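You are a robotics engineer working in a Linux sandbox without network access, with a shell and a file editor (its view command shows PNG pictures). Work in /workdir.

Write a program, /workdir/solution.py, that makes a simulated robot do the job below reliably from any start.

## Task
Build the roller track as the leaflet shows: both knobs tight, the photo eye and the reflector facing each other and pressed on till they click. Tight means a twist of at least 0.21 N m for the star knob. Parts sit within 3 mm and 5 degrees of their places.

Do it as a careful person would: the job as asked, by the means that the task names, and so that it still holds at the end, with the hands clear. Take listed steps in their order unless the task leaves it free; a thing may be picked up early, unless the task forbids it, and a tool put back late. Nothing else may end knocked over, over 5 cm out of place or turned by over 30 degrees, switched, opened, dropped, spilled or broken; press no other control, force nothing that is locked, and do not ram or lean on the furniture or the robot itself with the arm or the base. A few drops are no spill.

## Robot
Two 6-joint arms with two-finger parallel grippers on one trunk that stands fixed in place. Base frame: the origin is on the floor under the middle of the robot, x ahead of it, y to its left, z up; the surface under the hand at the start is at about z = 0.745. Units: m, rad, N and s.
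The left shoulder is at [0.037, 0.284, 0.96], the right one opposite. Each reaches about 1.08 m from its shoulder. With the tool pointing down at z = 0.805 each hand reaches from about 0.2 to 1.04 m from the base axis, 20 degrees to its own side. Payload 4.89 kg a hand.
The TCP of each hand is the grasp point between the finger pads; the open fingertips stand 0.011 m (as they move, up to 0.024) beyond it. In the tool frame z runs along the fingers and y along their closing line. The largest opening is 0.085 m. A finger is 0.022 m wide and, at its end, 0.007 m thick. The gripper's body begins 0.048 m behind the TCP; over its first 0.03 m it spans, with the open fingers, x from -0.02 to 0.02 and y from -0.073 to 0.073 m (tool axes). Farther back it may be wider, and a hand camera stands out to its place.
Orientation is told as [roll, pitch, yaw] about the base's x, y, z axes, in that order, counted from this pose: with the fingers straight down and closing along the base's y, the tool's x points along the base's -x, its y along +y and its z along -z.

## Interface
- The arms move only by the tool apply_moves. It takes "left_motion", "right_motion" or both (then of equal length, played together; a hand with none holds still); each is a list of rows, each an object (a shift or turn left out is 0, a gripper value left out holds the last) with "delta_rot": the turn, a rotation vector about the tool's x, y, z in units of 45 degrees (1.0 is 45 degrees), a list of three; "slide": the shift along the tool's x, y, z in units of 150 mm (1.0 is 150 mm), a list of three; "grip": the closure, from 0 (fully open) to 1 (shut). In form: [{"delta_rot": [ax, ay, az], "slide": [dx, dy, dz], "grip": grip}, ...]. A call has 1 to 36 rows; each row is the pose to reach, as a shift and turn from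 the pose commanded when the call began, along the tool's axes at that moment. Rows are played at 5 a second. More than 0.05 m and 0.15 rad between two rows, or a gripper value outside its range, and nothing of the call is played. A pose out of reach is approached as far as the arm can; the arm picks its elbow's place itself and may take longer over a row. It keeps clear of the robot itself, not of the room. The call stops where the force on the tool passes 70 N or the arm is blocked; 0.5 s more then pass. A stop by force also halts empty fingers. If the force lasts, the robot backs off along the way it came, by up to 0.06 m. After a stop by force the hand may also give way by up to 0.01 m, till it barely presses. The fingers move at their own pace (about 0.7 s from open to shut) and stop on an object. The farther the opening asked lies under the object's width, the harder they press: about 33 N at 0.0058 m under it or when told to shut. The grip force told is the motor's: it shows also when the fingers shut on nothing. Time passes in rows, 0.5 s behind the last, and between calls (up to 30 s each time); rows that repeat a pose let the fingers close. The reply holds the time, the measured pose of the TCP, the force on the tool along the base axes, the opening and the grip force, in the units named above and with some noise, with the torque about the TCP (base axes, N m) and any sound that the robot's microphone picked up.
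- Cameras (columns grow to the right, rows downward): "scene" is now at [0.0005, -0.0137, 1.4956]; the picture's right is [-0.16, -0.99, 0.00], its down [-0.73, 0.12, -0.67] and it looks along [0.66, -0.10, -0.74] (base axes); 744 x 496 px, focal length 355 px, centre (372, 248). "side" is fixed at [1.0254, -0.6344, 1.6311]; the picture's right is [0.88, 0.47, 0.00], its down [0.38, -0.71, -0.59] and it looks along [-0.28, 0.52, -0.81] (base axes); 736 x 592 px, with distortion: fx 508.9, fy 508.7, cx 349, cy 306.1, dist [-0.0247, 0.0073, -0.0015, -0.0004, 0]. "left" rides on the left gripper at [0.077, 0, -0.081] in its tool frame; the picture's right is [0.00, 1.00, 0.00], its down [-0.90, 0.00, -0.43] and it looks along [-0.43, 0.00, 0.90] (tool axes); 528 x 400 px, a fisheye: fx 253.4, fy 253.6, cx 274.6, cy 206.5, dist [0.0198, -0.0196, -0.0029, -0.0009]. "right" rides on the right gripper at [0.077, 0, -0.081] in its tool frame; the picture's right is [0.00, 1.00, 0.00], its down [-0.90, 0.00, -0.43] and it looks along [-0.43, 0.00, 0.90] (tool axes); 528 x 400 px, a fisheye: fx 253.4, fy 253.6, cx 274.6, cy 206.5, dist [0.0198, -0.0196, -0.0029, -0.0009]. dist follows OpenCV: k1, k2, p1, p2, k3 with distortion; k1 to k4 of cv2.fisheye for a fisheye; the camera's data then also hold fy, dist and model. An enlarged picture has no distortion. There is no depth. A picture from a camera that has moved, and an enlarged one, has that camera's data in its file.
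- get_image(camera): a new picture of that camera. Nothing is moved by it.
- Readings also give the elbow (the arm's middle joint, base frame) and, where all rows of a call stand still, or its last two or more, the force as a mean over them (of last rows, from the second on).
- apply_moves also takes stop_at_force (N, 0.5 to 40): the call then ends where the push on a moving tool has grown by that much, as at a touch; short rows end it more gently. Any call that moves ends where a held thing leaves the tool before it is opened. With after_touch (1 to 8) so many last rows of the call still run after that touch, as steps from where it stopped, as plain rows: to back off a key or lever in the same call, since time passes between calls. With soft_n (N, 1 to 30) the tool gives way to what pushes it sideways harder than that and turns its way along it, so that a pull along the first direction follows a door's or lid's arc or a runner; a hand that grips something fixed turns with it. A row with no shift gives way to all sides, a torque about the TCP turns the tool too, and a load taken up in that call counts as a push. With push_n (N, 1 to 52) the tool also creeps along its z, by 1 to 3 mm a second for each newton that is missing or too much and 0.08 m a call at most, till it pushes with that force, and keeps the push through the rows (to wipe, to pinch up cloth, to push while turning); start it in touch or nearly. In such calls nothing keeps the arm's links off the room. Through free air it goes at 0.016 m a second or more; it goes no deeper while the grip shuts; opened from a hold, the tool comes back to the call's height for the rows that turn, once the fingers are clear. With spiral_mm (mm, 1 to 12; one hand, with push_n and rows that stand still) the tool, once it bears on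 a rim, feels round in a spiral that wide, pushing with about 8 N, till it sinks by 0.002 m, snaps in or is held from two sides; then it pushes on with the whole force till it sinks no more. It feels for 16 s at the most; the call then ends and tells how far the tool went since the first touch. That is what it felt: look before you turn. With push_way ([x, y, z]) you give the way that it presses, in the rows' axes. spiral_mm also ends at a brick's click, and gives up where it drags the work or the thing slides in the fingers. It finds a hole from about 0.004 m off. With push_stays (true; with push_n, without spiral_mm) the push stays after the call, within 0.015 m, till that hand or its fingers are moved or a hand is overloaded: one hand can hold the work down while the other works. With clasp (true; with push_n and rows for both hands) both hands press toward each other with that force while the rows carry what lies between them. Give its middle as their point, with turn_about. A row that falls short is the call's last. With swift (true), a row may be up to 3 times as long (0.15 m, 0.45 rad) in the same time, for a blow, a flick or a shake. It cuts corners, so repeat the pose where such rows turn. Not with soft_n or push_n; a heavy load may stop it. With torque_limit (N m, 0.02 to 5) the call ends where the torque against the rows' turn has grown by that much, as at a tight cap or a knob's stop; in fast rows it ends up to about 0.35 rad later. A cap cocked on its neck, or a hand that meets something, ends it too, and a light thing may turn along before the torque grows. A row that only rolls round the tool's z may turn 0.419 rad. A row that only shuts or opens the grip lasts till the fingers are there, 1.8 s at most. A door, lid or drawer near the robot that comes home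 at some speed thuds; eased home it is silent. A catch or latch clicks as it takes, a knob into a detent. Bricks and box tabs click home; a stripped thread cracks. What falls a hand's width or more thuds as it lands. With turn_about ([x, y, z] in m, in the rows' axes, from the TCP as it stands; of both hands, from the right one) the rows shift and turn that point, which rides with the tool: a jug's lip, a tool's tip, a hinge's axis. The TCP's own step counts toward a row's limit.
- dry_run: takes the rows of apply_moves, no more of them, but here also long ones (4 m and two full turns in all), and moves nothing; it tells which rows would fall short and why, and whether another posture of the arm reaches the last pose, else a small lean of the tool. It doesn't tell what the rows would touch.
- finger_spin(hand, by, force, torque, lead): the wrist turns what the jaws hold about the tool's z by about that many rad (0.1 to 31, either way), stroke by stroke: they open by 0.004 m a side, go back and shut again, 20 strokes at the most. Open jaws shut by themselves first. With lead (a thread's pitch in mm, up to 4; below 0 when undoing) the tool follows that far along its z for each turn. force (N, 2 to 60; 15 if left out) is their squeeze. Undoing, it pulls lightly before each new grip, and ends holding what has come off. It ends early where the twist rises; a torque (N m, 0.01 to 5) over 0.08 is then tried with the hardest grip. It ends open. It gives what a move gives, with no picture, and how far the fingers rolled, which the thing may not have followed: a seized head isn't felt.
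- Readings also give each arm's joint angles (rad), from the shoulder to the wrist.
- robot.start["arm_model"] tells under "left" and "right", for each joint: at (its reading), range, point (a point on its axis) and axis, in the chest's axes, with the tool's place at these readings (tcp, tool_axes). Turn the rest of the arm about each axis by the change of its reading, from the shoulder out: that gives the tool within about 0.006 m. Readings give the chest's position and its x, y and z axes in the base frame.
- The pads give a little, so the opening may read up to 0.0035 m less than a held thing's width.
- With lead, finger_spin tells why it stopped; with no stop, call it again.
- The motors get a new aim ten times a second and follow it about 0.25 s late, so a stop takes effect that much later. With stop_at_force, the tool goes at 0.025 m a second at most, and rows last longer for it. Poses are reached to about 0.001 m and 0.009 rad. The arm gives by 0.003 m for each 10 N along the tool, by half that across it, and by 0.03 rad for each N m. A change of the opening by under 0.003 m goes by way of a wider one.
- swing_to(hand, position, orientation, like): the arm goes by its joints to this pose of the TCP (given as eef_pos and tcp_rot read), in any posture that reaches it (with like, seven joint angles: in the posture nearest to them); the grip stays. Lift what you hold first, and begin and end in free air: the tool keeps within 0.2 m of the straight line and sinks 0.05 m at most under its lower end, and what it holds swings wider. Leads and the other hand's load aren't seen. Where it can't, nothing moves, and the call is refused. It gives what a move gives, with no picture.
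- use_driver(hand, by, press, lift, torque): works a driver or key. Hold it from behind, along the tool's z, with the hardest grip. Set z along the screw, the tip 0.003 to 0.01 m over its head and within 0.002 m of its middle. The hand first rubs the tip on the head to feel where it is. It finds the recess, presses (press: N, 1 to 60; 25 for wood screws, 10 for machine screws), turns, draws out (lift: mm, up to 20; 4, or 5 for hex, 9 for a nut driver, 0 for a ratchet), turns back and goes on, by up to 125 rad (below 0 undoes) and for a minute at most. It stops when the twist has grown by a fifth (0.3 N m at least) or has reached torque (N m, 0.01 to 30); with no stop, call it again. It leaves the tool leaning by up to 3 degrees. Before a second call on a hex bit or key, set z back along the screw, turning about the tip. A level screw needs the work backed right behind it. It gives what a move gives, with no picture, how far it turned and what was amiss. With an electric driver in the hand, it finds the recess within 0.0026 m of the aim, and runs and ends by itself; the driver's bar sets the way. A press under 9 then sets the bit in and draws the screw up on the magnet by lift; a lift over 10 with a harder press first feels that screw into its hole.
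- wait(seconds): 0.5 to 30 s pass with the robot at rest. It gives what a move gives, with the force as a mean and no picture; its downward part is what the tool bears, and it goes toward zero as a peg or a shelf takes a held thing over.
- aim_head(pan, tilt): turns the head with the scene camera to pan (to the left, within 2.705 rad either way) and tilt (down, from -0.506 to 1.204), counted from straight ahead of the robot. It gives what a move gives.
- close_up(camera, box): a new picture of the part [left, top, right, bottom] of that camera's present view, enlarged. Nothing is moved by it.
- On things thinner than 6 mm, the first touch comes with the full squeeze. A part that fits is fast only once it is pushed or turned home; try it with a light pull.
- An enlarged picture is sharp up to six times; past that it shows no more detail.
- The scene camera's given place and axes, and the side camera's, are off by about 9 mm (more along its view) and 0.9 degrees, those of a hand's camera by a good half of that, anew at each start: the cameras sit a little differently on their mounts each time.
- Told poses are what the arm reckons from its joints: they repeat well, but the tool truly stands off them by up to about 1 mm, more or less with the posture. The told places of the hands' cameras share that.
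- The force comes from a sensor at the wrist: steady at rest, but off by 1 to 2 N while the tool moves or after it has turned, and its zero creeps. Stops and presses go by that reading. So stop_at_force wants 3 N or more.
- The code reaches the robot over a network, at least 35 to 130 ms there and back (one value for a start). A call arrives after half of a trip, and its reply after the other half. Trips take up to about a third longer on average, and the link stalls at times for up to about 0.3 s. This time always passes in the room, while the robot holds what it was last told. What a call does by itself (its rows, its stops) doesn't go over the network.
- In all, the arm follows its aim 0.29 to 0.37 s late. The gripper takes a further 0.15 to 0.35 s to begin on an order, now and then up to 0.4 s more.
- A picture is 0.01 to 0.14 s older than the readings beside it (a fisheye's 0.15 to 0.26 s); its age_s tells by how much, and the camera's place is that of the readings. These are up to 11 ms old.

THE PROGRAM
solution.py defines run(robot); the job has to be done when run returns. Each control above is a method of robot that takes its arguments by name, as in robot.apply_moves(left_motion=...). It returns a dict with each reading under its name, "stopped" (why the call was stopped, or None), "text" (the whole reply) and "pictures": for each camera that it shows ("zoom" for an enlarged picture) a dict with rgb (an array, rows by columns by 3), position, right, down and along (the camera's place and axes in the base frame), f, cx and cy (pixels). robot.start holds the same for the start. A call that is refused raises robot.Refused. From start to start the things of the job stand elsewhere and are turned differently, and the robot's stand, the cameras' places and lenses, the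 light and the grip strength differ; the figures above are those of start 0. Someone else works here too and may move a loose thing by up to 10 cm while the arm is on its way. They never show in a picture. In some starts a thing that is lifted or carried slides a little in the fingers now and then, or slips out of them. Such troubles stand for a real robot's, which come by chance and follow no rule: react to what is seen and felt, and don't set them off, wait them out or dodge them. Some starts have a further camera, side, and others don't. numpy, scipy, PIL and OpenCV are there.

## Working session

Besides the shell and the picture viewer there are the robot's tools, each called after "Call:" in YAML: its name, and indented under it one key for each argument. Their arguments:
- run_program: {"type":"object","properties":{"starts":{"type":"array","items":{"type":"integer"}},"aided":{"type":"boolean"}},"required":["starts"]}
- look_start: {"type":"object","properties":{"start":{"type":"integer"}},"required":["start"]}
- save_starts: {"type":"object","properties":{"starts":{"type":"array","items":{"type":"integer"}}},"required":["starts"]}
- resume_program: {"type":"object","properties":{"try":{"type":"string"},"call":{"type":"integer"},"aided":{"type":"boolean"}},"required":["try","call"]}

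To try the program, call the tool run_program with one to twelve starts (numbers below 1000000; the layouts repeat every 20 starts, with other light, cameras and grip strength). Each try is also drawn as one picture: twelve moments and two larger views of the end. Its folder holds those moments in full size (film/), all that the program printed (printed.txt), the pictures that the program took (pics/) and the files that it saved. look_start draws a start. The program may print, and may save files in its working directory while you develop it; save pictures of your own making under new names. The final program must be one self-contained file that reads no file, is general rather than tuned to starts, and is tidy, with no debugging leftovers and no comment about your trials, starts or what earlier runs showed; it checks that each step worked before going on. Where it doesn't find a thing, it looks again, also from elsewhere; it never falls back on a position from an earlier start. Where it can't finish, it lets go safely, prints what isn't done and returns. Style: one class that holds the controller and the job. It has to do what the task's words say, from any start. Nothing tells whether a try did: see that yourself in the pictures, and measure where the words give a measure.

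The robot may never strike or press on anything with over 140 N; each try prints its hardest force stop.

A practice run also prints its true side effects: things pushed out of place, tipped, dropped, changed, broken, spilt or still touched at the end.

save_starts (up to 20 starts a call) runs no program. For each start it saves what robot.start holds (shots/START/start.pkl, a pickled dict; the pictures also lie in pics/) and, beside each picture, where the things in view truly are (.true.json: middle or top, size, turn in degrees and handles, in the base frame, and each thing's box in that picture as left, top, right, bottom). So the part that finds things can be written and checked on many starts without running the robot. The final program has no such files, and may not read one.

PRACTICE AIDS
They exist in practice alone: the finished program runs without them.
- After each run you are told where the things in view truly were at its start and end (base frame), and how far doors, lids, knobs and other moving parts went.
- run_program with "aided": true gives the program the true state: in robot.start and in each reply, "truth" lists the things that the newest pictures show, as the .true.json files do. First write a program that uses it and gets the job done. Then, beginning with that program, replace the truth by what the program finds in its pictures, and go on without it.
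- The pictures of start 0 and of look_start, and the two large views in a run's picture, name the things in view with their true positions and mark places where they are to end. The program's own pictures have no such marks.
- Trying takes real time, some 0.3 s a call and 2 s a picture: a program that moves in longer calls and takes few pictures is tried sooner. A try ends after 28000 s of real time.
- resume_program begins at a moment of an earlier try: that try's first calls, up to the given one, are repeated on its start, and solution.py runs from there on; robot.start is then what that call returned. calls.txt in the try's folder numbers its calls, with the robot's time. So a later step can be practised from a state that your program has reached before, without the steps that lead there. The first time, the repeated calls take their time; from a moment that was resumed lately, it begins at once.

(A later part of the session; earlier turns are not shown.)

```bash
cd /workdir && sed -n 1181,1490p solution.py
```

```text
        self.use(plan.hand)
        self.travel(self.raised(tool, HOVER), plan.opening)
        thing.sure = False
        if not self.feel(tool, 8, 4 * MM):
            raise RuntimeError("the fingers met something")
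        self.grip(0)
        width = self.reading[self.hand + "_opening"]
        if abs(width - plan.width) > (6 if thing.stray else 3) * MM:
            raise RuntimeError(f"the {thing.kind} is not between the fingers")
        pose = np.linalg.inv(self.tool(self.hand)) @ thing.pose
        pose[1, 3] = np.linalg.inv(plan.grasp)[1, 3]
        self.loose = [other for other in self.loose if other is not thing]
        self.holds[self.hand] = Record(kind=thing.kind, width=width, pose=pose, up=thing.pose[2, :3])

    def lift(self, height):
        """Draws the held part up by so many mm; lets go of it if it is caught."""
        goal = self.raised(self.aim[self.hand], height * MM)
        if not any(self.feel(goal, 10, 4 * MM) for _ in range(2)) and self.reading["stopped"]:
            self.release()
            raise RuntimeError("it is caught")

    def release(self):
        """Opens the fingers a little and draws the hand back; a hand that leans far goes up the way it came."""
        self.holds[self.hand] = None
        self.grip(min(0.085, self.reading[self.hand + "_opening"] + 8 * MM))
        aim = self.aim[self.hand]
        way = self.line(aim, self.raised(aim, 0.07) if -0.8 < aim[2, 2] < -0.3 else aim @ self.at(z=-70))
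        self.play(way + way[-1:] * 2)

    def set_down(self):
        kind, spot = self.held.kind, self.free_spot()
        goal = spot @ np.linalg.inv(self.held.pose)
        self.attempt = self.hand, goal
        self.travel(self.raised(goal, 0.045))
        if self.feel(self.raised(goal, 0.012), 8, 3 * MM):
            self.feel(self.raised(goal, -6 * MM), 4, 1.5 * MM)
        self.release()
        return Record(kind=kind, pose=spot, stray=False, sure=False)

    def hand_over(self, shift):
        """Rolls the held part a quarter turn about its length, and takes it from above with the other hand."""
        giver, side, shape = self.hand, SIDE[self.hand], self.shapes[self.held.kind]
        meeting = self.down(*MEETING, -side * (np.pi / 2 + MEETING_YAW))
        self.travel(meeting)
        self.move(meeting @ self.pose(turn=(-side * np.pi / 2, 0, 0)))
        thing = Record(kind=self.held.kind, pose=self.tool(giver) @ self.held.pose, stray=True)
        width = np.ptp(self.carry(self.held.pose, shape.corners)[:, 2])
        tool = (self.pose(self.carry(thing.pose, shape.middle)[0], (0, 0, side * (np.pi / 2 - MEETING_YAW)))
                @ self.grasp(width / MM, shift, -3))
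        taker = self.hand = next(hand for hand in SIDE if hand != giver)
        self.take(Record(thing=thing, hand=taker, grasp=np.linalg.inv(thing.pose) @ tool, width=width,
                         opening=min(0.085, width + 0.036)), tool)
        self.hand = giver
        self.release()
        self.move(self.aim[giver] @ self.at(z=-80))
        self.use(taker)

    def slide(self, thing, plan):
        """Slides a part along what it lies on, with the shut fingers pressed on its top, and looks where it is."""
        self.use(plan.hand)
        self.attempt, self.trail, thing.sure = (plan.hand, plan.start), plan.start[:2, 3], False
        self.travel(self.raised(plan.start, HOVER), 0)
        if not self.feel(self.raised(plan.start, 0.01), 8, 4 * MM):
            raise RuntimeError("the fingers met something")
        if not self.feel(self.raised(plan.start, -0.012), 5, 1.5 * MM):
            pressed = self.tool(self.hand)[2, 3] - 3.5 * MM - plan.start[2, 3]
            self.play([self.raised(plan.start, pressed)] * 2)
            self.feel(self.raised(plan.end, pressed), 20, 4 * MM)
        self.move(self.raised(self.aim[self.hand], HOVER))
        self.loose = [other for other in self.loose if other is not thing]
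        self.examine(thing.kind, pose=plan.end @ np.linalg.inv(plan.start) @ thing.pose)

    def make_room(self, plan, tool):
        """Slides a hemmed-in part clear, or else takes a part out of the fingers' way; tells whether it did."""
        if not plan.cramped or self.clearings > 3:
            return False
        self.clearings += 1
        slide = self.plan_slide(plan, tool)
        if slide:
            self.slide(plan.thing, slide)
            return True
        fingers = self.carry(tool, self.hand_points(plan.width + 0.012))
        for other in [other for other in self.loose if other is not plan.thing and other.kind != "cradle"]:
            if self.clearance(fingers, [(self.shapes[other.kind].solids, other.pose)]) < 5 * MM:
                removal = self.plan_rescue(other)
                if removal and not removal.cramped:
                    self.rescue(other)
                    return True
        return False

    def rescue(self, thing):
        """Takes a part to a free spot on the table; a stray a quarter turn nearer to standing if that can be done."""
        plan = self.plan_rescue(thing)
        if not plan:
            raise RuntimeError(f"the {thing.kind} cannot be gripped where it lies")
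        if self.make_room(plan, thing.pose @ plan.grasp):
            return
        self.take(plan, thing.pose @ plan.grasp)
        self.lift(np.clip(90 - self.lowest(thing.kind, thing.pose) / MM, 20, 75))
        if plan.handed:
            self.hand_over(plan.shift)
        self.held.up = plan.up
        self.examine(thing.kind, pose=self.set_down().pose)

    # ------------------------------------------------------------------ fitting a part

    def look_at_held(self, view):
        """Finds how the held part sits in the fingers: as it was gripped, unless the picture shows that it slid."""
        kind, shape, guess = self.held.kind, self.shapes[self.held.kind], view.tool @ self.held.pose
        fit = self.fit([view], shape, guess, (2 if LOOKS[kind][1] > 60 else 0.7, 1.5, 10, 1, 10, 1), (), view.tool)
        kept = self.fit([view], shape, guess, (1.5, 1, 0.02, 0.02, 0.02, 0.8 if kind in BARS else 0.3), (), view.tool)
        if fit and kept and kind != "roller":
            slide = np.abs(self.carry(fit.pose - kept.pose, shape.corners)[:, 2]).max()
            fit = fit if slide > 3 * MM and fit.merit > kept.merit + 0.15 else kept
        if not fit or fit.edge < 0.4:
            raise RuntimeError(f"the {kind} sits askew in the fingers")
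        self.held.pose = np.linalg.inv(view.tool) @ fit.pose
        return fit.pose

    def look_at_bed(self, view, blockers):
        fit = self.fit([view], self.track(), self.resting(self.bed), (4, 4, 1, 0.2, 0.2, 1.5), blockers)
        if not fit or fit.edge < 0.3:
            raise RuntimeError("the bed is not where it was seen")
        self.bed = fit.pose

    def insert(self, place):
        """Lines the held part up with its place and lowers it; returns the mm that it stays above."""
        kind = self.held.kind
        vantage, entry, _ = SEATS[kind]
        over = self.at(y=-place[1, 3] / MM if kind in BARS else 0, z=vantage) @ place
        self.attempt = self.hand, self.bed @ place @ np.linalg.inv(self.held.pose)
        self.travel(self.bed @ over @ np.linalg.inv(self.held.pose))
        view = self.look(LONG_BOX if kind in BARS else NEAR_BOX)
        self.look_at_bed(view, [(self.shapes[kind].solids, self.look_at_held(view))])
        goal = self.bed @ place @ np.linalg.inv(self.held.pose)
        self.move(self.raised(goal, (entry + 8) * MM))
        self.feel(self.raised(goal, (entry + 2) * MM), 6, 2 * MM)
        return self.lower(self.bed @ place)

    def lower(self, seat):
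        """Lowers the held part gently to a pose, feeling for its way where it catches; returns the mm left."""
        bar, guided = self.held.kind in BARS, SEATS[self.held.kind][2]
        grasp, aim, caught = np.linalg.inv(self.held.pose), seat, np.inf
        while True:
            self.feel(self.raised(aim @ grasp, -3 * MM), 4 if bar else 5, (2 if bar else 1.5) * MM)
            left = (self.tool(self.hand) - aim @ grasp)[2, 3] / MM
            if left < caught - 3:
                seat, caught, tries = aim, left, 0
            if left < 3 or (left < guided and tries >= 3 * bar) or tries == len(NUDGES):
                return left
            x, y, yaw = NUDGES[tries]
            aim, tries = seat @ self.at(x, y, 0, yaw), tries + 1
            self.play([self.raised(aim @ grasp, (left + 1) * MM)] * 2)

    def centre(self):
        """Sets the held knob down anew, a little further the way the stud pushes it, till it is pushed no more."""
        for _ in range(3):
            force = np.array(self.reading[self.hand + "_force"])
            if np.linalg.norm(force) < 2:
                return
            aim = self.at(*1.2 * force[:2] / max(np.linalg.norm(force[:2]), 1.5)) @ self.aim[self.hand]
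            self.play([self.raised(aim, 3 * MM)] * 3)
            self.feel(self.raised(aim, -5 * MM), 5, 1.5 * MM)

    def tighten(self, left):
        """Runs the knob down its stud till the twist rises; tells whether it had come all the way by then."""
        self.centre()
        self.holds[self.hand] = None
        for _ in range(5):
            self.reading = self.robot.finger_spin(hand=self.hand, by=25, force=15, torque=KNOB_TWIST, lead=KNOB_PITCH)
            self.aim[self.hand] = self.tool(self.hand)
            left -= self.reading["fingers rolled"] / (2 * np.pi) * KNOB_PITCH
            if self.reading["stopped"]:
                return "twist" in self.reading["stopped"] and left < 3.5
        return False

    def press_on(self, left):
        """Presses the held part down its post till it clicks, or till it is plain that it has clicked before."""
        seat = self.tool(self.hand)[2, 3] - left * MM
        goal = self.raised(self.aim[self.hand], -(left + 8) * MM)
        for force in (8, 12, 16, 20):
            home = not self.feel(goal, force, MM) and self.tool(self.hand)[2, 3] < seat + 1.5 * MM
            if self.sounds[-1:] in (["snap"], ["click"]):
                home = True
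                break
        self.play([self.raised(self.aim[self.hand], -1.5 * MM)] * 2)
        return home

    def sits(self, step, pose, height):
        """The pose of a step's place if a part stands right over it, by less than a height (mm); else None."""
        length, tall = LOOKS[step.kind][1] * (step.kind != "knob"), LOOKS[step.kind][3] * (step.kind != "roller")
        marks = np.array([(-length / 2, 0, 0), (length / 2, 0, 0), (0, 0, tall)]) * MM
        for turn in self.turns(step.kind):
            seat = self.bed @ step.place @ turn
            x, y, z = (self.carry(pose, marks) - self.carry(seat, marks)).T / MM
            if np.hypot(x, y).max() < 4.5 and -6 < z.min() and z.max() < height:
                return seat
        return None

    def check(self, step, left):
        """Makes sure from above that a part, let go so many mm over its place, sits there, and the others in theirs."""
        view, shape = self.look(FAR_BOX), self.shapes[step.kind]
        self.look_at_bed(view, [(shape.solids, self.bed @ step.place)])
        goal, rise = self.bed @ step.place, 5 if step.kind in BARS and left > 3 else 0.3
        fit = self.fit([view], shape, goal, (4, 4, rise, 1, 2, 3), self.obstacles(), goal)
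        if not fit or fit.edge < 0.45 or self.sits(step, fit.pose, 6) is None:
            raise RuntimeError(f"the {step.kind} does not sit in its place")
        step.done = True
        if not self.audit([view]):
            raise RuntimeError("a part has left its place")

    # ------------------------------------------------------------------ the job

    def fasten(self, step, left):
        """Finishes a part that the track guides, lets go of it and checks it."""
        finish = {"knob": self.tighten, "eye": self.press_on, "reflector": self.press_on}.get(step.kind)
        fast = finish(left) if finish else True
        self.release()
        if not fast or self.sounds[-1:] == ["pop"]:
            raise RuntimeError(f"the {step.kind} does not get fast")
        self.check(step, left)

    def resume(self, step, thing, seat):
        """Grips a part again that stands over its place already, and takes it home from there."""
        if step.kind in BARS + ("roller", "stop") and self.sits(step, thing.pose, 2.5) is not None:
            self.loose, step.done = [other for other in self.loose if other is not thing], True
            return
        plan = self.plan(step.kind, [thing])
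        if not plan:
            raise RuntimeError(f"the {step.kind} is out of reach")
        self.take(plan, self.level(thing.pose) @ plan.grasp)
        seat = self.level(thing.pose) if step.kind == "knob" else seat
        seat[:3, 3] = *thing.pose[:2, 3], (self.bed @ step.place)[2, 3]
        self.play([self.raised(seat @ np.linalg.inv(self.held.pose), thing.pose[2, 3] - seat[2, 3])] * 2)
        self.fasten(step, self.lower(seat))

    def build(self, step):
        """Takes one part to its place, or to a spot from where a hand can do that."""
        plan, (vantage, _, guided) = self.approach(step.kind), SEATS[step.kind]
        tool = self.level(plan.thing.pose) @ plan.grasp
        if self.make_room(plan, tool):
            return
        self.take(plan, tool)
        self.lift(30)
        if not plan.onward:
            self.loose.append(self.set_down())
            return
        for _ in range(2):
            left = self.insert(step.place @ plan.turn)
            if left < guided:
                return self.fasten(step, left)
            self.lift(vantage - left)
        raise RuntimeError(f"the {step.kind} does not go into its place")

    def advance(self, step):
        """Does the next thing toward a step; strays come first."""
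        strays, self.sounds = [thing for thing in self.loose if thing.stray], []
        for thing in strays:
            seat = self.sits(step, thing.pose, SEATS[step.kind][2] + 1)
            if thing.kind == step.kind and seat is not None:
                return self.resume(step, thing, seat)
        return self.rescue(strays[0]) if strays else self.build(step)

    def recover(self):
        """Frees the hands after a trouble."""
        if self.hand and not self.held:
            self.release()
        for hand in SIDE:
            if self.holds[hand]:
                self.use(hand)
                self.lift(40)
                self.set_down()

    def run(self):
        troubles, stale = 0, True
        for _ in range(120):
            step = self.next_step()
            if not step or troubles > 7:
                break
            try:
                if stale:
                    self.recover()
                    for hand in SIDE if not self.surveys else ():
                        self.use(hand)
                    self.survey()
                stale = False
                self.advance(step)
                if step.done:
                    troubles = self.clearings = 0
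            except (*TROUBLES, self.robot.Refused) as trouble:
                print(f"{step.kind}: {trouble}")
                troubles, stale = troubles + 1, True
                self.failures += [self.attempt] if self.attempt else []
            self.attempt = None
        undone = [step.kind for step in self.steps if not step.done]
        if undone:
            print("Not done:", ", ".join(undone))
        for action in (self.recover, self.park) if undone else (self.park,):
            try:
                action()
            except (*TROUBLES, self.robot.Refused) as trouble:
                print(f"Putting the hands away: {trouble}")


def run(robot):
    RollerTrack(robot).run()
```

```bash
cd /workdir && cp solution.py dev/final_030.py
```

```text
(no output)
```

Call:
run_program:
  starts: [140,141,142,143,144,145,146]

```text
start 140: the program ran to its end; ended at 1093 s after 275 calls; force stops 0; side effects: none; picture: runs/030_start140/film.png
truly, at the start (base frame, m): track bed middle [0.609, -0.053, 0.788], turned -80.0 degrees; side frame middle [0.672, -0.247, 0.762], turned 3.0 degrees; guide rail middle [0.779, -0.355, 0.754], turned -6.0 degrees; side frame middle [0.793, -0.298, 0.762], turned -4.0 degrees; guide rail middle [0.699, -0.483, 0.754], turned -158.0 degrees; conveyor roller middle [0.644, 0.34, 0.757], turned -84.0 degrees; conveyor roller middle [0.683, 0.182, 0.763], turned 2.0 degrees; conveyor roller middle [0.735, 0.184, 0.763], turned 2.0 degrees; conveyor roller middle [0.787, 0.186, 0.763], turned 2.0 degrees; conveyor roller middle [0.875, 0.286, 0.757], turned 165.0 degrees; end stop middle [0.755, -0.152, 0.771], turned -10.0 degrees; star knob middle [0.757, 0.012, 0.753], turned 167.0 degrees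; star knob middle [0.86, -0.156, 0.753], turned 152.0 degrees; photo eye middle [0.845, -0.042, 0.76], turned 4.0 degrees; reflector middle [0.843, 0.074, 0.76], turned 78.0 degrees; roller cradle middle [0.735, 0.184, 0.755], turned -88.0 degrees
truly, at the end (base frame, m): track bed middle [0.609, -0.053, 0.788], turned -80.0 degrees; side frame middle [0.654, -0.045, 0.78], turned 100.0 degrees; guide rail middle [0.655, -0.046, 0.806], turned 99.0 degrees; side frame middle [0.564, -0.061, 0.78], turned 100.0 degrees; guide rail middle [0.564, -0.061, 0.806], turned 100.0 degrees; conveyor roller middle [0.592, 0.051, 0.791], turned -81.0 degrees; conveyor roller middle [0.612, -0.073, 0.791], turned -80.0 degrees; conveyor roller middle [0.605, -0.032, 0.791], turned -80.0 degrees; conveyor roller middle [0.619, -0.115, 0.791], turned -80.0 degrees; conveyor roller middle [0.599, 0.009, 0.791], turned 100.0 degrees; end stop middle [0.626, -0.157, 0.789], turned -80.0 degrees; star knob middle [0.585, -0.187, 0.823], turned -81.0 degrees; star knob middle [0.676, -0.171, 0.823], turned 42.0 degrees; photo eye middle [0.545, 0.066, 0.83], turned -81.0 degrees; reflector middle [0.632, 0.081, 0.83], turned -81.0 degrees

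start 141: the program ran to its end; ended at 1319 s after 332 calls; force stops 0; side effects: none; picture: runs/030_start141/film.png
truly, at the start (base frame, m): track bed middle [0.495, -0.108, 0.788], turned 9.0 degrees; side frame middle [0.69, -0.458, 0.762], turned 165.0 degrees; guide rail middle [0.619, -0.299, 0.754], turned 0.0 degrees; side frame middle [0.668, -0.247, 0.762], turned 0.0 degrees; guide rail middle [0.663, -0.368, 0.754], turned -6.0 degrees; conveyor roller middle [0.628, 0.061, 0.757], turned 37.0 degrees; conveyor roller middle [0.553, 0.451, 0.757], turned 71.0 degrees; conveyor roller middle [0.454, 0.1, 0.757], turned 53.0 degrees; conveyor roller middle [0.441, 0.166, 0.757], turned -81.0 degrees; conveyor roller middle [0.813, 0.168, 0.76], turned 9.0 degrees; end stop middle [0.771, -0.058, 0.771], turned -147.0 degrees; star knob middle [0.798, 0.076, 0.753], turned 160.0 degrees; star knob middle [0.738, 0.076, 0.753], turned -42.0 degrees; photo eye middle [0.535, 0.164, 0.76], turned -31.0 degrees; reflector middle [0.957, 0.275, 0.76], turned 127.0 degrees; roller cradle middle [0.686, 0.258, 0.755], turned -90.0 degrees
truly, at the end (base frame, m): track bed middle [0.494, -0.108, 0.788], turned 9.0 degrees; side frame middle [0.486, -0.063, 0.78], turned 9.0 degrees; guide rail middle [0.502, -0.154, 0.806], turned -171.0 degrees; side frame middle [0.501, -0.154, 0.78], turned 9.0 degrees; guide rail middle [0.486, -0.064, 0.806], turned -171.0 degrees; conveyor roller middle [0.39, -0.125, 0.791], turned 10.0 degrees; conveyor roller middle [0.556, -0.099, 0.791], turned 9.0 degrees; conveyor roller middle [0.431, -0.118, 0.791], turned 10.0 degrees; conveyor roller middle [0.473, -0.112, 0.791], turned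 10.0 degrees; conveyor roller middle [0.514, -0.105, 0.791], turned 10.0 degrees; end stop middle [0.597, -0.092, 0.789], turned -171.0 degrees; star knob middle [0.628, -0.133, 0.823], turned 144.0 degrees; star knob middle [0.613, -0.042, 0.823], turned -156.0 degrees; photo eye middle [0.375, -0.172, 0.83], turned 9.0 degrees; reflector middle [0.361, -0.085, 0.83], turned 9.0 degrees; fuse box middle [0.561, -0.815, 0.748], turned -88.0 degrees
knob: the knob is not between the fingers

start 142: the program ran to its end; ended at 1110 s after 284 calls; force stops 0; side effects: none; picture: runs/030_start142/film.png
truly, at the start (base frame, m): track bed middle [0.43, 0.034, 0.788], turned 7.0 degrees; side frame middle [0.58, -0.128, 0.762], turned 6.0 degrees; guide rail middle [0.556, -0.233, 0.754], turned 3.0 degrees; side frame middle [0.621, -0.187, 0.762], turned 1.0 degrees; guide rail middle [0.58, -0.383, 0.754], turned 170.0 degrees; conveyor roller middle [0.41, 0.186, 0.757], turned -177.0 degrees; conveyor roller middle [0.277, 0.412, 0.757], turned 153.0 degrees; conveyor roller middle [0.586, 0.308, 0.763], turned 0.0 degrees; conveyor roller middle [0.523, 0.459, 0.757], turned -101.0 degrees; conveyor roller middle [0.69, 0.308, 0.763], turned 0.0 degrees; end stop middle [0.627, 0.158, 0.771], turned -106.0 degrees; star knob middle [0.755, 0.331, 0.753], turned 17.0 degrees; star knob middle [0.65, 0.021, 0.753], turned -143.0 degrees; photo eye middle [0.638, -0.05, 0.76], turned -109.0 degrees; reflector middle [0.737, 0.152, 0.76], turned -28.0 degrees; roller cradle middle [0.586, 0.308, 0.755], turned -90.0 degrees
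truly, at the end (base frame, m): track bed middle [0.43, 0.035, 0.788], turned 7.0 degrees; side frame middle [0.436, -0.011, 0.78], turned -173.0 degrees; guide rail middle [0.435, -0.011, 0.806], turned 7.0 degrees; side frame middle [0.425, 0.08, 0.78], turned -174.0 degrees; guide rail middle [0.425, 0.081, 0.806], turned 7.0 degrees; conveyor roller middle [0.326, 0.022, 0.791], turned -173.0 degrees; conveyor roller middle [0.492, 0.042, 0.791], turned -173.0 degrees; conveyor roller middle [0.409, 0.032, 0.791], turned 7.0 degrees; conveyor roller middle [0.367, 0.027, 0.791], turned -173.0 degrees; conveyor roller middle [0.451, 0.037, 0.791], turned 7.0 degrees; end stop middle [0.534, 0.047, 0.789], turned -173.0 degrees; star knob middle [0.552, 0.095, 0.823], turned -10.0 degrees; star knob middle [0.562, 0.004, 0.823], turned 171.0 degrees; photo eye middle [0.308, -0.024, 0.83], turned 7.0 degrees; reflector middle [0.297, 0.064, 0.83], turned 6.0 degrees; fuse box middle [0.461, -0.765, 0.748], turned -88.0 degrees

start 143: the program ran to its end; ended at 1255 s after 330 calls; force stops 0; side effects: none; picture: runs/030_start143/film.png
truly, at the start (base frame, m): track bed middle [0.52, -0.006, 0.788], turned -89.0 degrees; side frame middle [0.582, -0.199, 0.762], turned 1.0 degrees; guide rail middle [0.551, -0.296, 0.754], turned -180.0 degrees; side frame middle [0.56, -0.239, 0.762], turned -2.0 degrees; guide rail middle [0.709, -0.437, 0.754], turned 135.0 degrees; conveyor roller middle [0.323, 0.138, 0.757], turned 113.0 degrees; conveyor roller middle [0.39, 0.303, 0.759], turned 68.0 degrees; conveyor roller middle [0.566, 0.287, 0.761], turned 59.0 degrees; conveyor roller middle [0.788, 0.276, 0.757], turned 80.0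 degrees; conveyor roller middle [0.772, 0.376, 0.757], turned 119.0 degrees; end stop middle [0.651, 0.034, 0.771], turned 6.0 degrees; star knob middle [0.64, -0.087, 0.753], turned -58.0 degrees; star knob middle [0.707, 0.032, 0.753], turned 10.0 degrees; photo eye middle [0.656, 0.133, 0.76], turned 32.0 degrees; reflector middle [0.415, 0.126, 0.76], turned 118.0 degrees; red lens middle [0.568, 0.515, 0.761], turned -90.0 degrees
truly, at the end (base frame, m): track bed middle [0.52, -0.006, 0.788], turned -89.0 degrees; side frame middle [0.474, -0.006, 0.78], turned 91.0 degrees; guide rail middle [0.565, -0.005, 0.806], turned -89.0 degrees; side frame middle [0.566, -0.005, 0.78], turned 91.0 degrees; guide rail middle [0.474, -0.006, 0.806], turned -89.0 degrees; conveyor roller middle [0.519, 0.1, 0.791], turned 90.0 degrees; conveyor roller middle [0.52, 0.016, 0.791], turned -89.0 degrees; conveyor roller middle [0.521, -0.068, 0.791], turned -89.0 degrees; conveyor roller middle [0.52, -0.026, 0.791], turned -90.0 degrees; conveyor roller middle [0.519, 0.058, 0.791], turned 91.0 degrees; end stop middle [0.521, -0.11, 0.789], turned -90.0 degrees; star knob middle [0.567, -0.133, 0.823], turned 34.0 degrees; star knob middle [0.475, -0.135, 0.823], turned -108.0 degrees; photo eye middle [0.474, 0.121, 0.83], turned -89.0 degrees; reflector middle [0.562, 0.123, 0.83], turned -89.0 degrees; fuse box middle [0.461, -0.815, 0.748], turned -88.0 degrees
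rail: the fingers met something

start 144: the program ran to its end; ended at 1092 s after 274 calls; force stops 0; side effects: none; picture: runs/030_start144/film.png
truly, at the start (base frame, m): track bed middle [0.607, -0.04, 0.788], turned -92.0 degrees; side frame middle [0.707, -0.242, 0.762], turned 0.0 degrees; guide rail middle [0.707, -0.328, 0.754], turned -4.0 degrees; side frame middle [0.749, -0.278, 0.762], turned -2.0 degrees; guide rail middle [0.625, -0.387, 0.754], turned 2.0 degrees; conveyor roller middle [0.578, 0.35, 0.757], turned 12.0 degrees; conveyor roller middle [0.359, 0.027, 0.757], turned -120.0 degrees; conveyor roller middle [0.74, 0.061, 0.757], turned -160.0 degrees; conveyor roller middle [0.741, 0.198, 0.763], turned 0.0 degrees; conveyor roller middle [0.819, 0.215, 0.76], turned 85.0 degrees; end stop middle [0.793, -0.062, 0.771], turned 98.0 degrees; star knob middle [0.76, -0.126, 0.753], turned 24.0 degrees; star knob middle [0.653, -0.48, 0.753], turned -99.0 degrees; photo eye middle [0.734, 0.297, 0.76], turned 18.0 degrees; reflector middle [0.464, 0.028, 0.76], turned -119.0 degrees; roller cradle middle [0.689, 0.198, 0.755], turned -90.0 degrees
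truly, at the end (base frame, m): track bed middle [0.607, -0.04, 0.788], turned -92.0 degrees; side frame middle [0.653, -0.042, 0.78], turned 88.0 degrees; guide rail middle [0.561, -0.039, 0.806], turned 88.0 degrees; side frame middle [0.561, -0.039, 0.78], turned 88.0 degrees; guide rail middle [0.653, -0.042, 0.806], turned 88.0 degrees; conveyor roller middle [0.607, -0.019, 0.791], turned -92.0 degrees; conveyor roller middle [0.61, 0.065, 0.791], turned 88.0 degrees; conveyor roller middle [0.609, 0.023, 0.791], turned 88.0 degrees; conveyor roller middle [0.606, -0.061, 0.791], turned -92.0 degrees; conveyor roller middle [0.604, -0.103, 0.791], turned -92.0 degrees; end stop middle [0.603, -0.146, 0.789], turned 88.0 degrees; star knob middle [0.649, -0.169, 0.823], turned -107.0 degrees; star knob middle [0.557, -0.166, 0.823], turned 120.0 degrees; photo eye middle [0.568, 0.09, 0.83], turned -93.0 degrees; reflector middle [0.656, 0.087, 0.83], turned -92.0 degrees; fuse box middle [0.561, -0.865, 0.748], turned -88.0 degrees

start 145: the program ran to its end; ended at 1848 s after 449 calls; force stops 0; side effects: none; picture: runs/030_start145/film.png
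truly, at the start (base frame, m): track bed middle [0.64, 0.041, 0.788], turned 89.0 degrees; side frame middle [0.701, -0.135, 0.762], turned 0.0 degrees; guide rail middle [0.603, -0.167, 0.754], turned 180.0 degrees; side frame middle [0.709, -0.273, 0.762], turned 160.0 degrees; guide rail middle [0.706, -0.394, 0.754], turned -4.0 degrees; conveyor roller middle [0.546, 0.311, 0.757], turned -2.0 degrees; conveyor roller middle [0.421, 0.14, 0.757], turned -144.0 degrees; conveyor roller middle [0.447, 0.326, 0.757], turned 161.0 degrees; conveyor roller middle [0.867, 0.406, 0.757], turned 99.0 degrees; conveyor roller middle [0.652, 0.232, 0.757], turned -94.0 degrees; end stop middle [0.766, 0.178, 0.771], turned 21.0 degrees; star knob middle [0.842, 0.218, 0.753], turned -84.0 degrees; star knob middle [0.795, 0.069, 0.753], turned -139.0 degrees; photo eye middle [0.82, -0.088, 0.76], turned 29.0 degrees; reflector middle [0.812, 0.0, 0.76], turned -172.0 degrees; roller cradle middle [0.686, 0.308, 0.755], turned -90.0 degrees
truly, at the end (base frame, m): track bed middle [0.64, 0.041, 0.788], turned 89.0 degrees; side frame middle [0.594, 0.041, 0.78], turned -91.0 degrees; guide rail middle [0.685, 0.039, 0.806], turned 89.0 degrees; side frame middle [0.686, 0.039, 0.78], turned 89.0 degrees; guide rail middle [0.594, 0.041, 0.806], turned 89.0 degrees; conveyor roller middle [0.641, 0.061, 0.791], turned 89.0 degrees; conveyor roller middle [0.639, -0.023, 0.791], turned -91.0 degrees; conveyor roller middle [0.638, -0.065, 0.791], turned -91.0 degrees; conveyor roller middle [0.64, 0.019, 0.791], turned -91.0 degrees; conveyor roller middle [0.641, 0.103, 0.791], turned 89.0 degrees; end stop middle [0.642, 0.145, 0.789], turned 89.0 degrees; star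 knob middle [0.596, 0.169, 0.823], turned -177.0 degrees; star knob middle [0.688, 0.168, 0.823], turned -92.0 degrees; photo eye middle [0.681, -0.088, 0.83], turned 89.0 degrees; reflector middle [0.593, -0.087, 0.83], turned 89.0 degrees; fuse box middle [0.561, -0.765, 0.748], turned -88.0 degrees
frame: it slipped out of the fingers
rail: the rail is not between the fingers
rail: it slipped out of the fingers

start 146: the program ran to its end; ended at 1426 s after 364 calls; force stops 0; side effects: none; picture: runs/030_start146/film.png
truly, at the start (base frame, m): track bed middle [0.536, 0.061, 0.788], turned 81.0 degrees; side frame middle [0.598, -0.152, 0.762], turned 1.0 degrees; guide rail middle [0.694, -0.258, 0.754], turned 0.0 degrees; side frame middle [0.585, -0.201, 0.762], turned -2.0 degrees; guide rail middle [0.655, -0.367, 0.754], turned 171.0 degrees; conveyor roller middle [0.318, 0.264, 0.757], turned -154.0 degrees; conveyor roller middle [0.739, 0.392, 0.757], turned 115.0 degrees; conveyor roller middle [0.586, 0.308, 0.763], turned 0.0 degrees; conveyor roller middle [0.638, 0.308, 0.763], turned 0.0 degrees; conveyor roller middle [0.725, 0.277, 0.757], turned 180.0 degrees; end stop middle [0.708, 0.062, 0.771], turned 44.0 degrees; star knob middle [0.726, -0.03, 0.753], turned 53.0 degrees; star knob middle [0.688, -0.102, 0.753], turned 158.0 degrees; photo eye middle [0.39, 0.207, 0.76], turned -153.0 degrees; reflector middle [0.671, 0.208, 0.76], turned 15.0 degrees; roller cradle middle [0.586, 0.308, 0.755], turned -90.0 degrees
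truly, at the end (base frame, m): track bed middle [0.535, 0.061, 0.788], turned 81.0 degrees; side frame middle [0.581, 0.054, 0.78], turned -99.0 degrees; guide rail middle [0.58, 0.054, 0.806], turned -99.0 degrees; side frame middle [0.49, 0.069, 0.78], turned -99.0 degrees; guide rail middle [0.489, 0.069, 0.806], turned 81.0 degrees; conveyor roller middle [0.525, -0.001, 0.791], turned -99.0 degrees; conveyor roller middle [0.532, 0.04, 0.791], turned 81.0 degrees; conveyor roller middle [0.519, -0.043, 0.791], turned 81.0 degrees; conveyor roller middle [0.539, 0.082, 0.791], turned 81.0 degrees; conveyor roller middle [0.546, 0.123, 0.791], turned -99.0 degrees; end stop middle [0.552, 0.165, 0.789], turned 81.0 degrees; star knob middle [0.601, 0.18, 0.823], turned -23.0 degrees; star knob middle [0.51, 0.195, 0.823], turned -151.0 degrees; photo eye middle [0.558, -0.072, 0.83], turned 81.0 degrees; reflector middle [0.471, -0.058, 0.83], turned 81.0 degrees; fuse box middle [0.461, -0.765, 0.748], turned -88.0 degrees
roller: it slipped out of the fingers
rail: it slipped out of the fingers
```

```bash
cd /workdir && ls runs/030_start140 && cat runs/030_start14*/printed.txt | head -30; tail -5 runs/030_start140/calls.txt | cut -c1-300; grep -c finger_spin runs/030_start14*/calls.txt; grep finger_spin runs/030_start140/calls.txt | cut -c1-400
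```

```text
calls.txt
film
film.png
pics
printed.txt
solution.py
knob: the knob is not between the fingers
rail: the fingers met something
frame: it slipped out of the fingers
rail: the rail is not between the fingers
rail: it slipped out of the fingers
roller: it slipped out of the fingers
rail: it slipped out of the fingers
271 1078.1 s apply_moves
272 1078.2 s close_up
273 1087.0 s apply_moves
274 1091.7 s apply_moves
275 1093.0 s apply_moves
runs/030_start140/calls.txt:6
runs/030_start141/calls.txt:6
runs/030_start142/calls.txt:6
runs/030_start143/calls.txt:6
runs/030_start144/calls.txt:6
runs/030_start145/calls.txt:6
runs/030_start146/calls.txt:6
211 661.8 s finger_spin
212 726.8 s finger_spin
213 764.5 s finger_spin
228 862.8 s finger_spin
229 928.0 s finger_spin
230 965.3 s finger_spin
```

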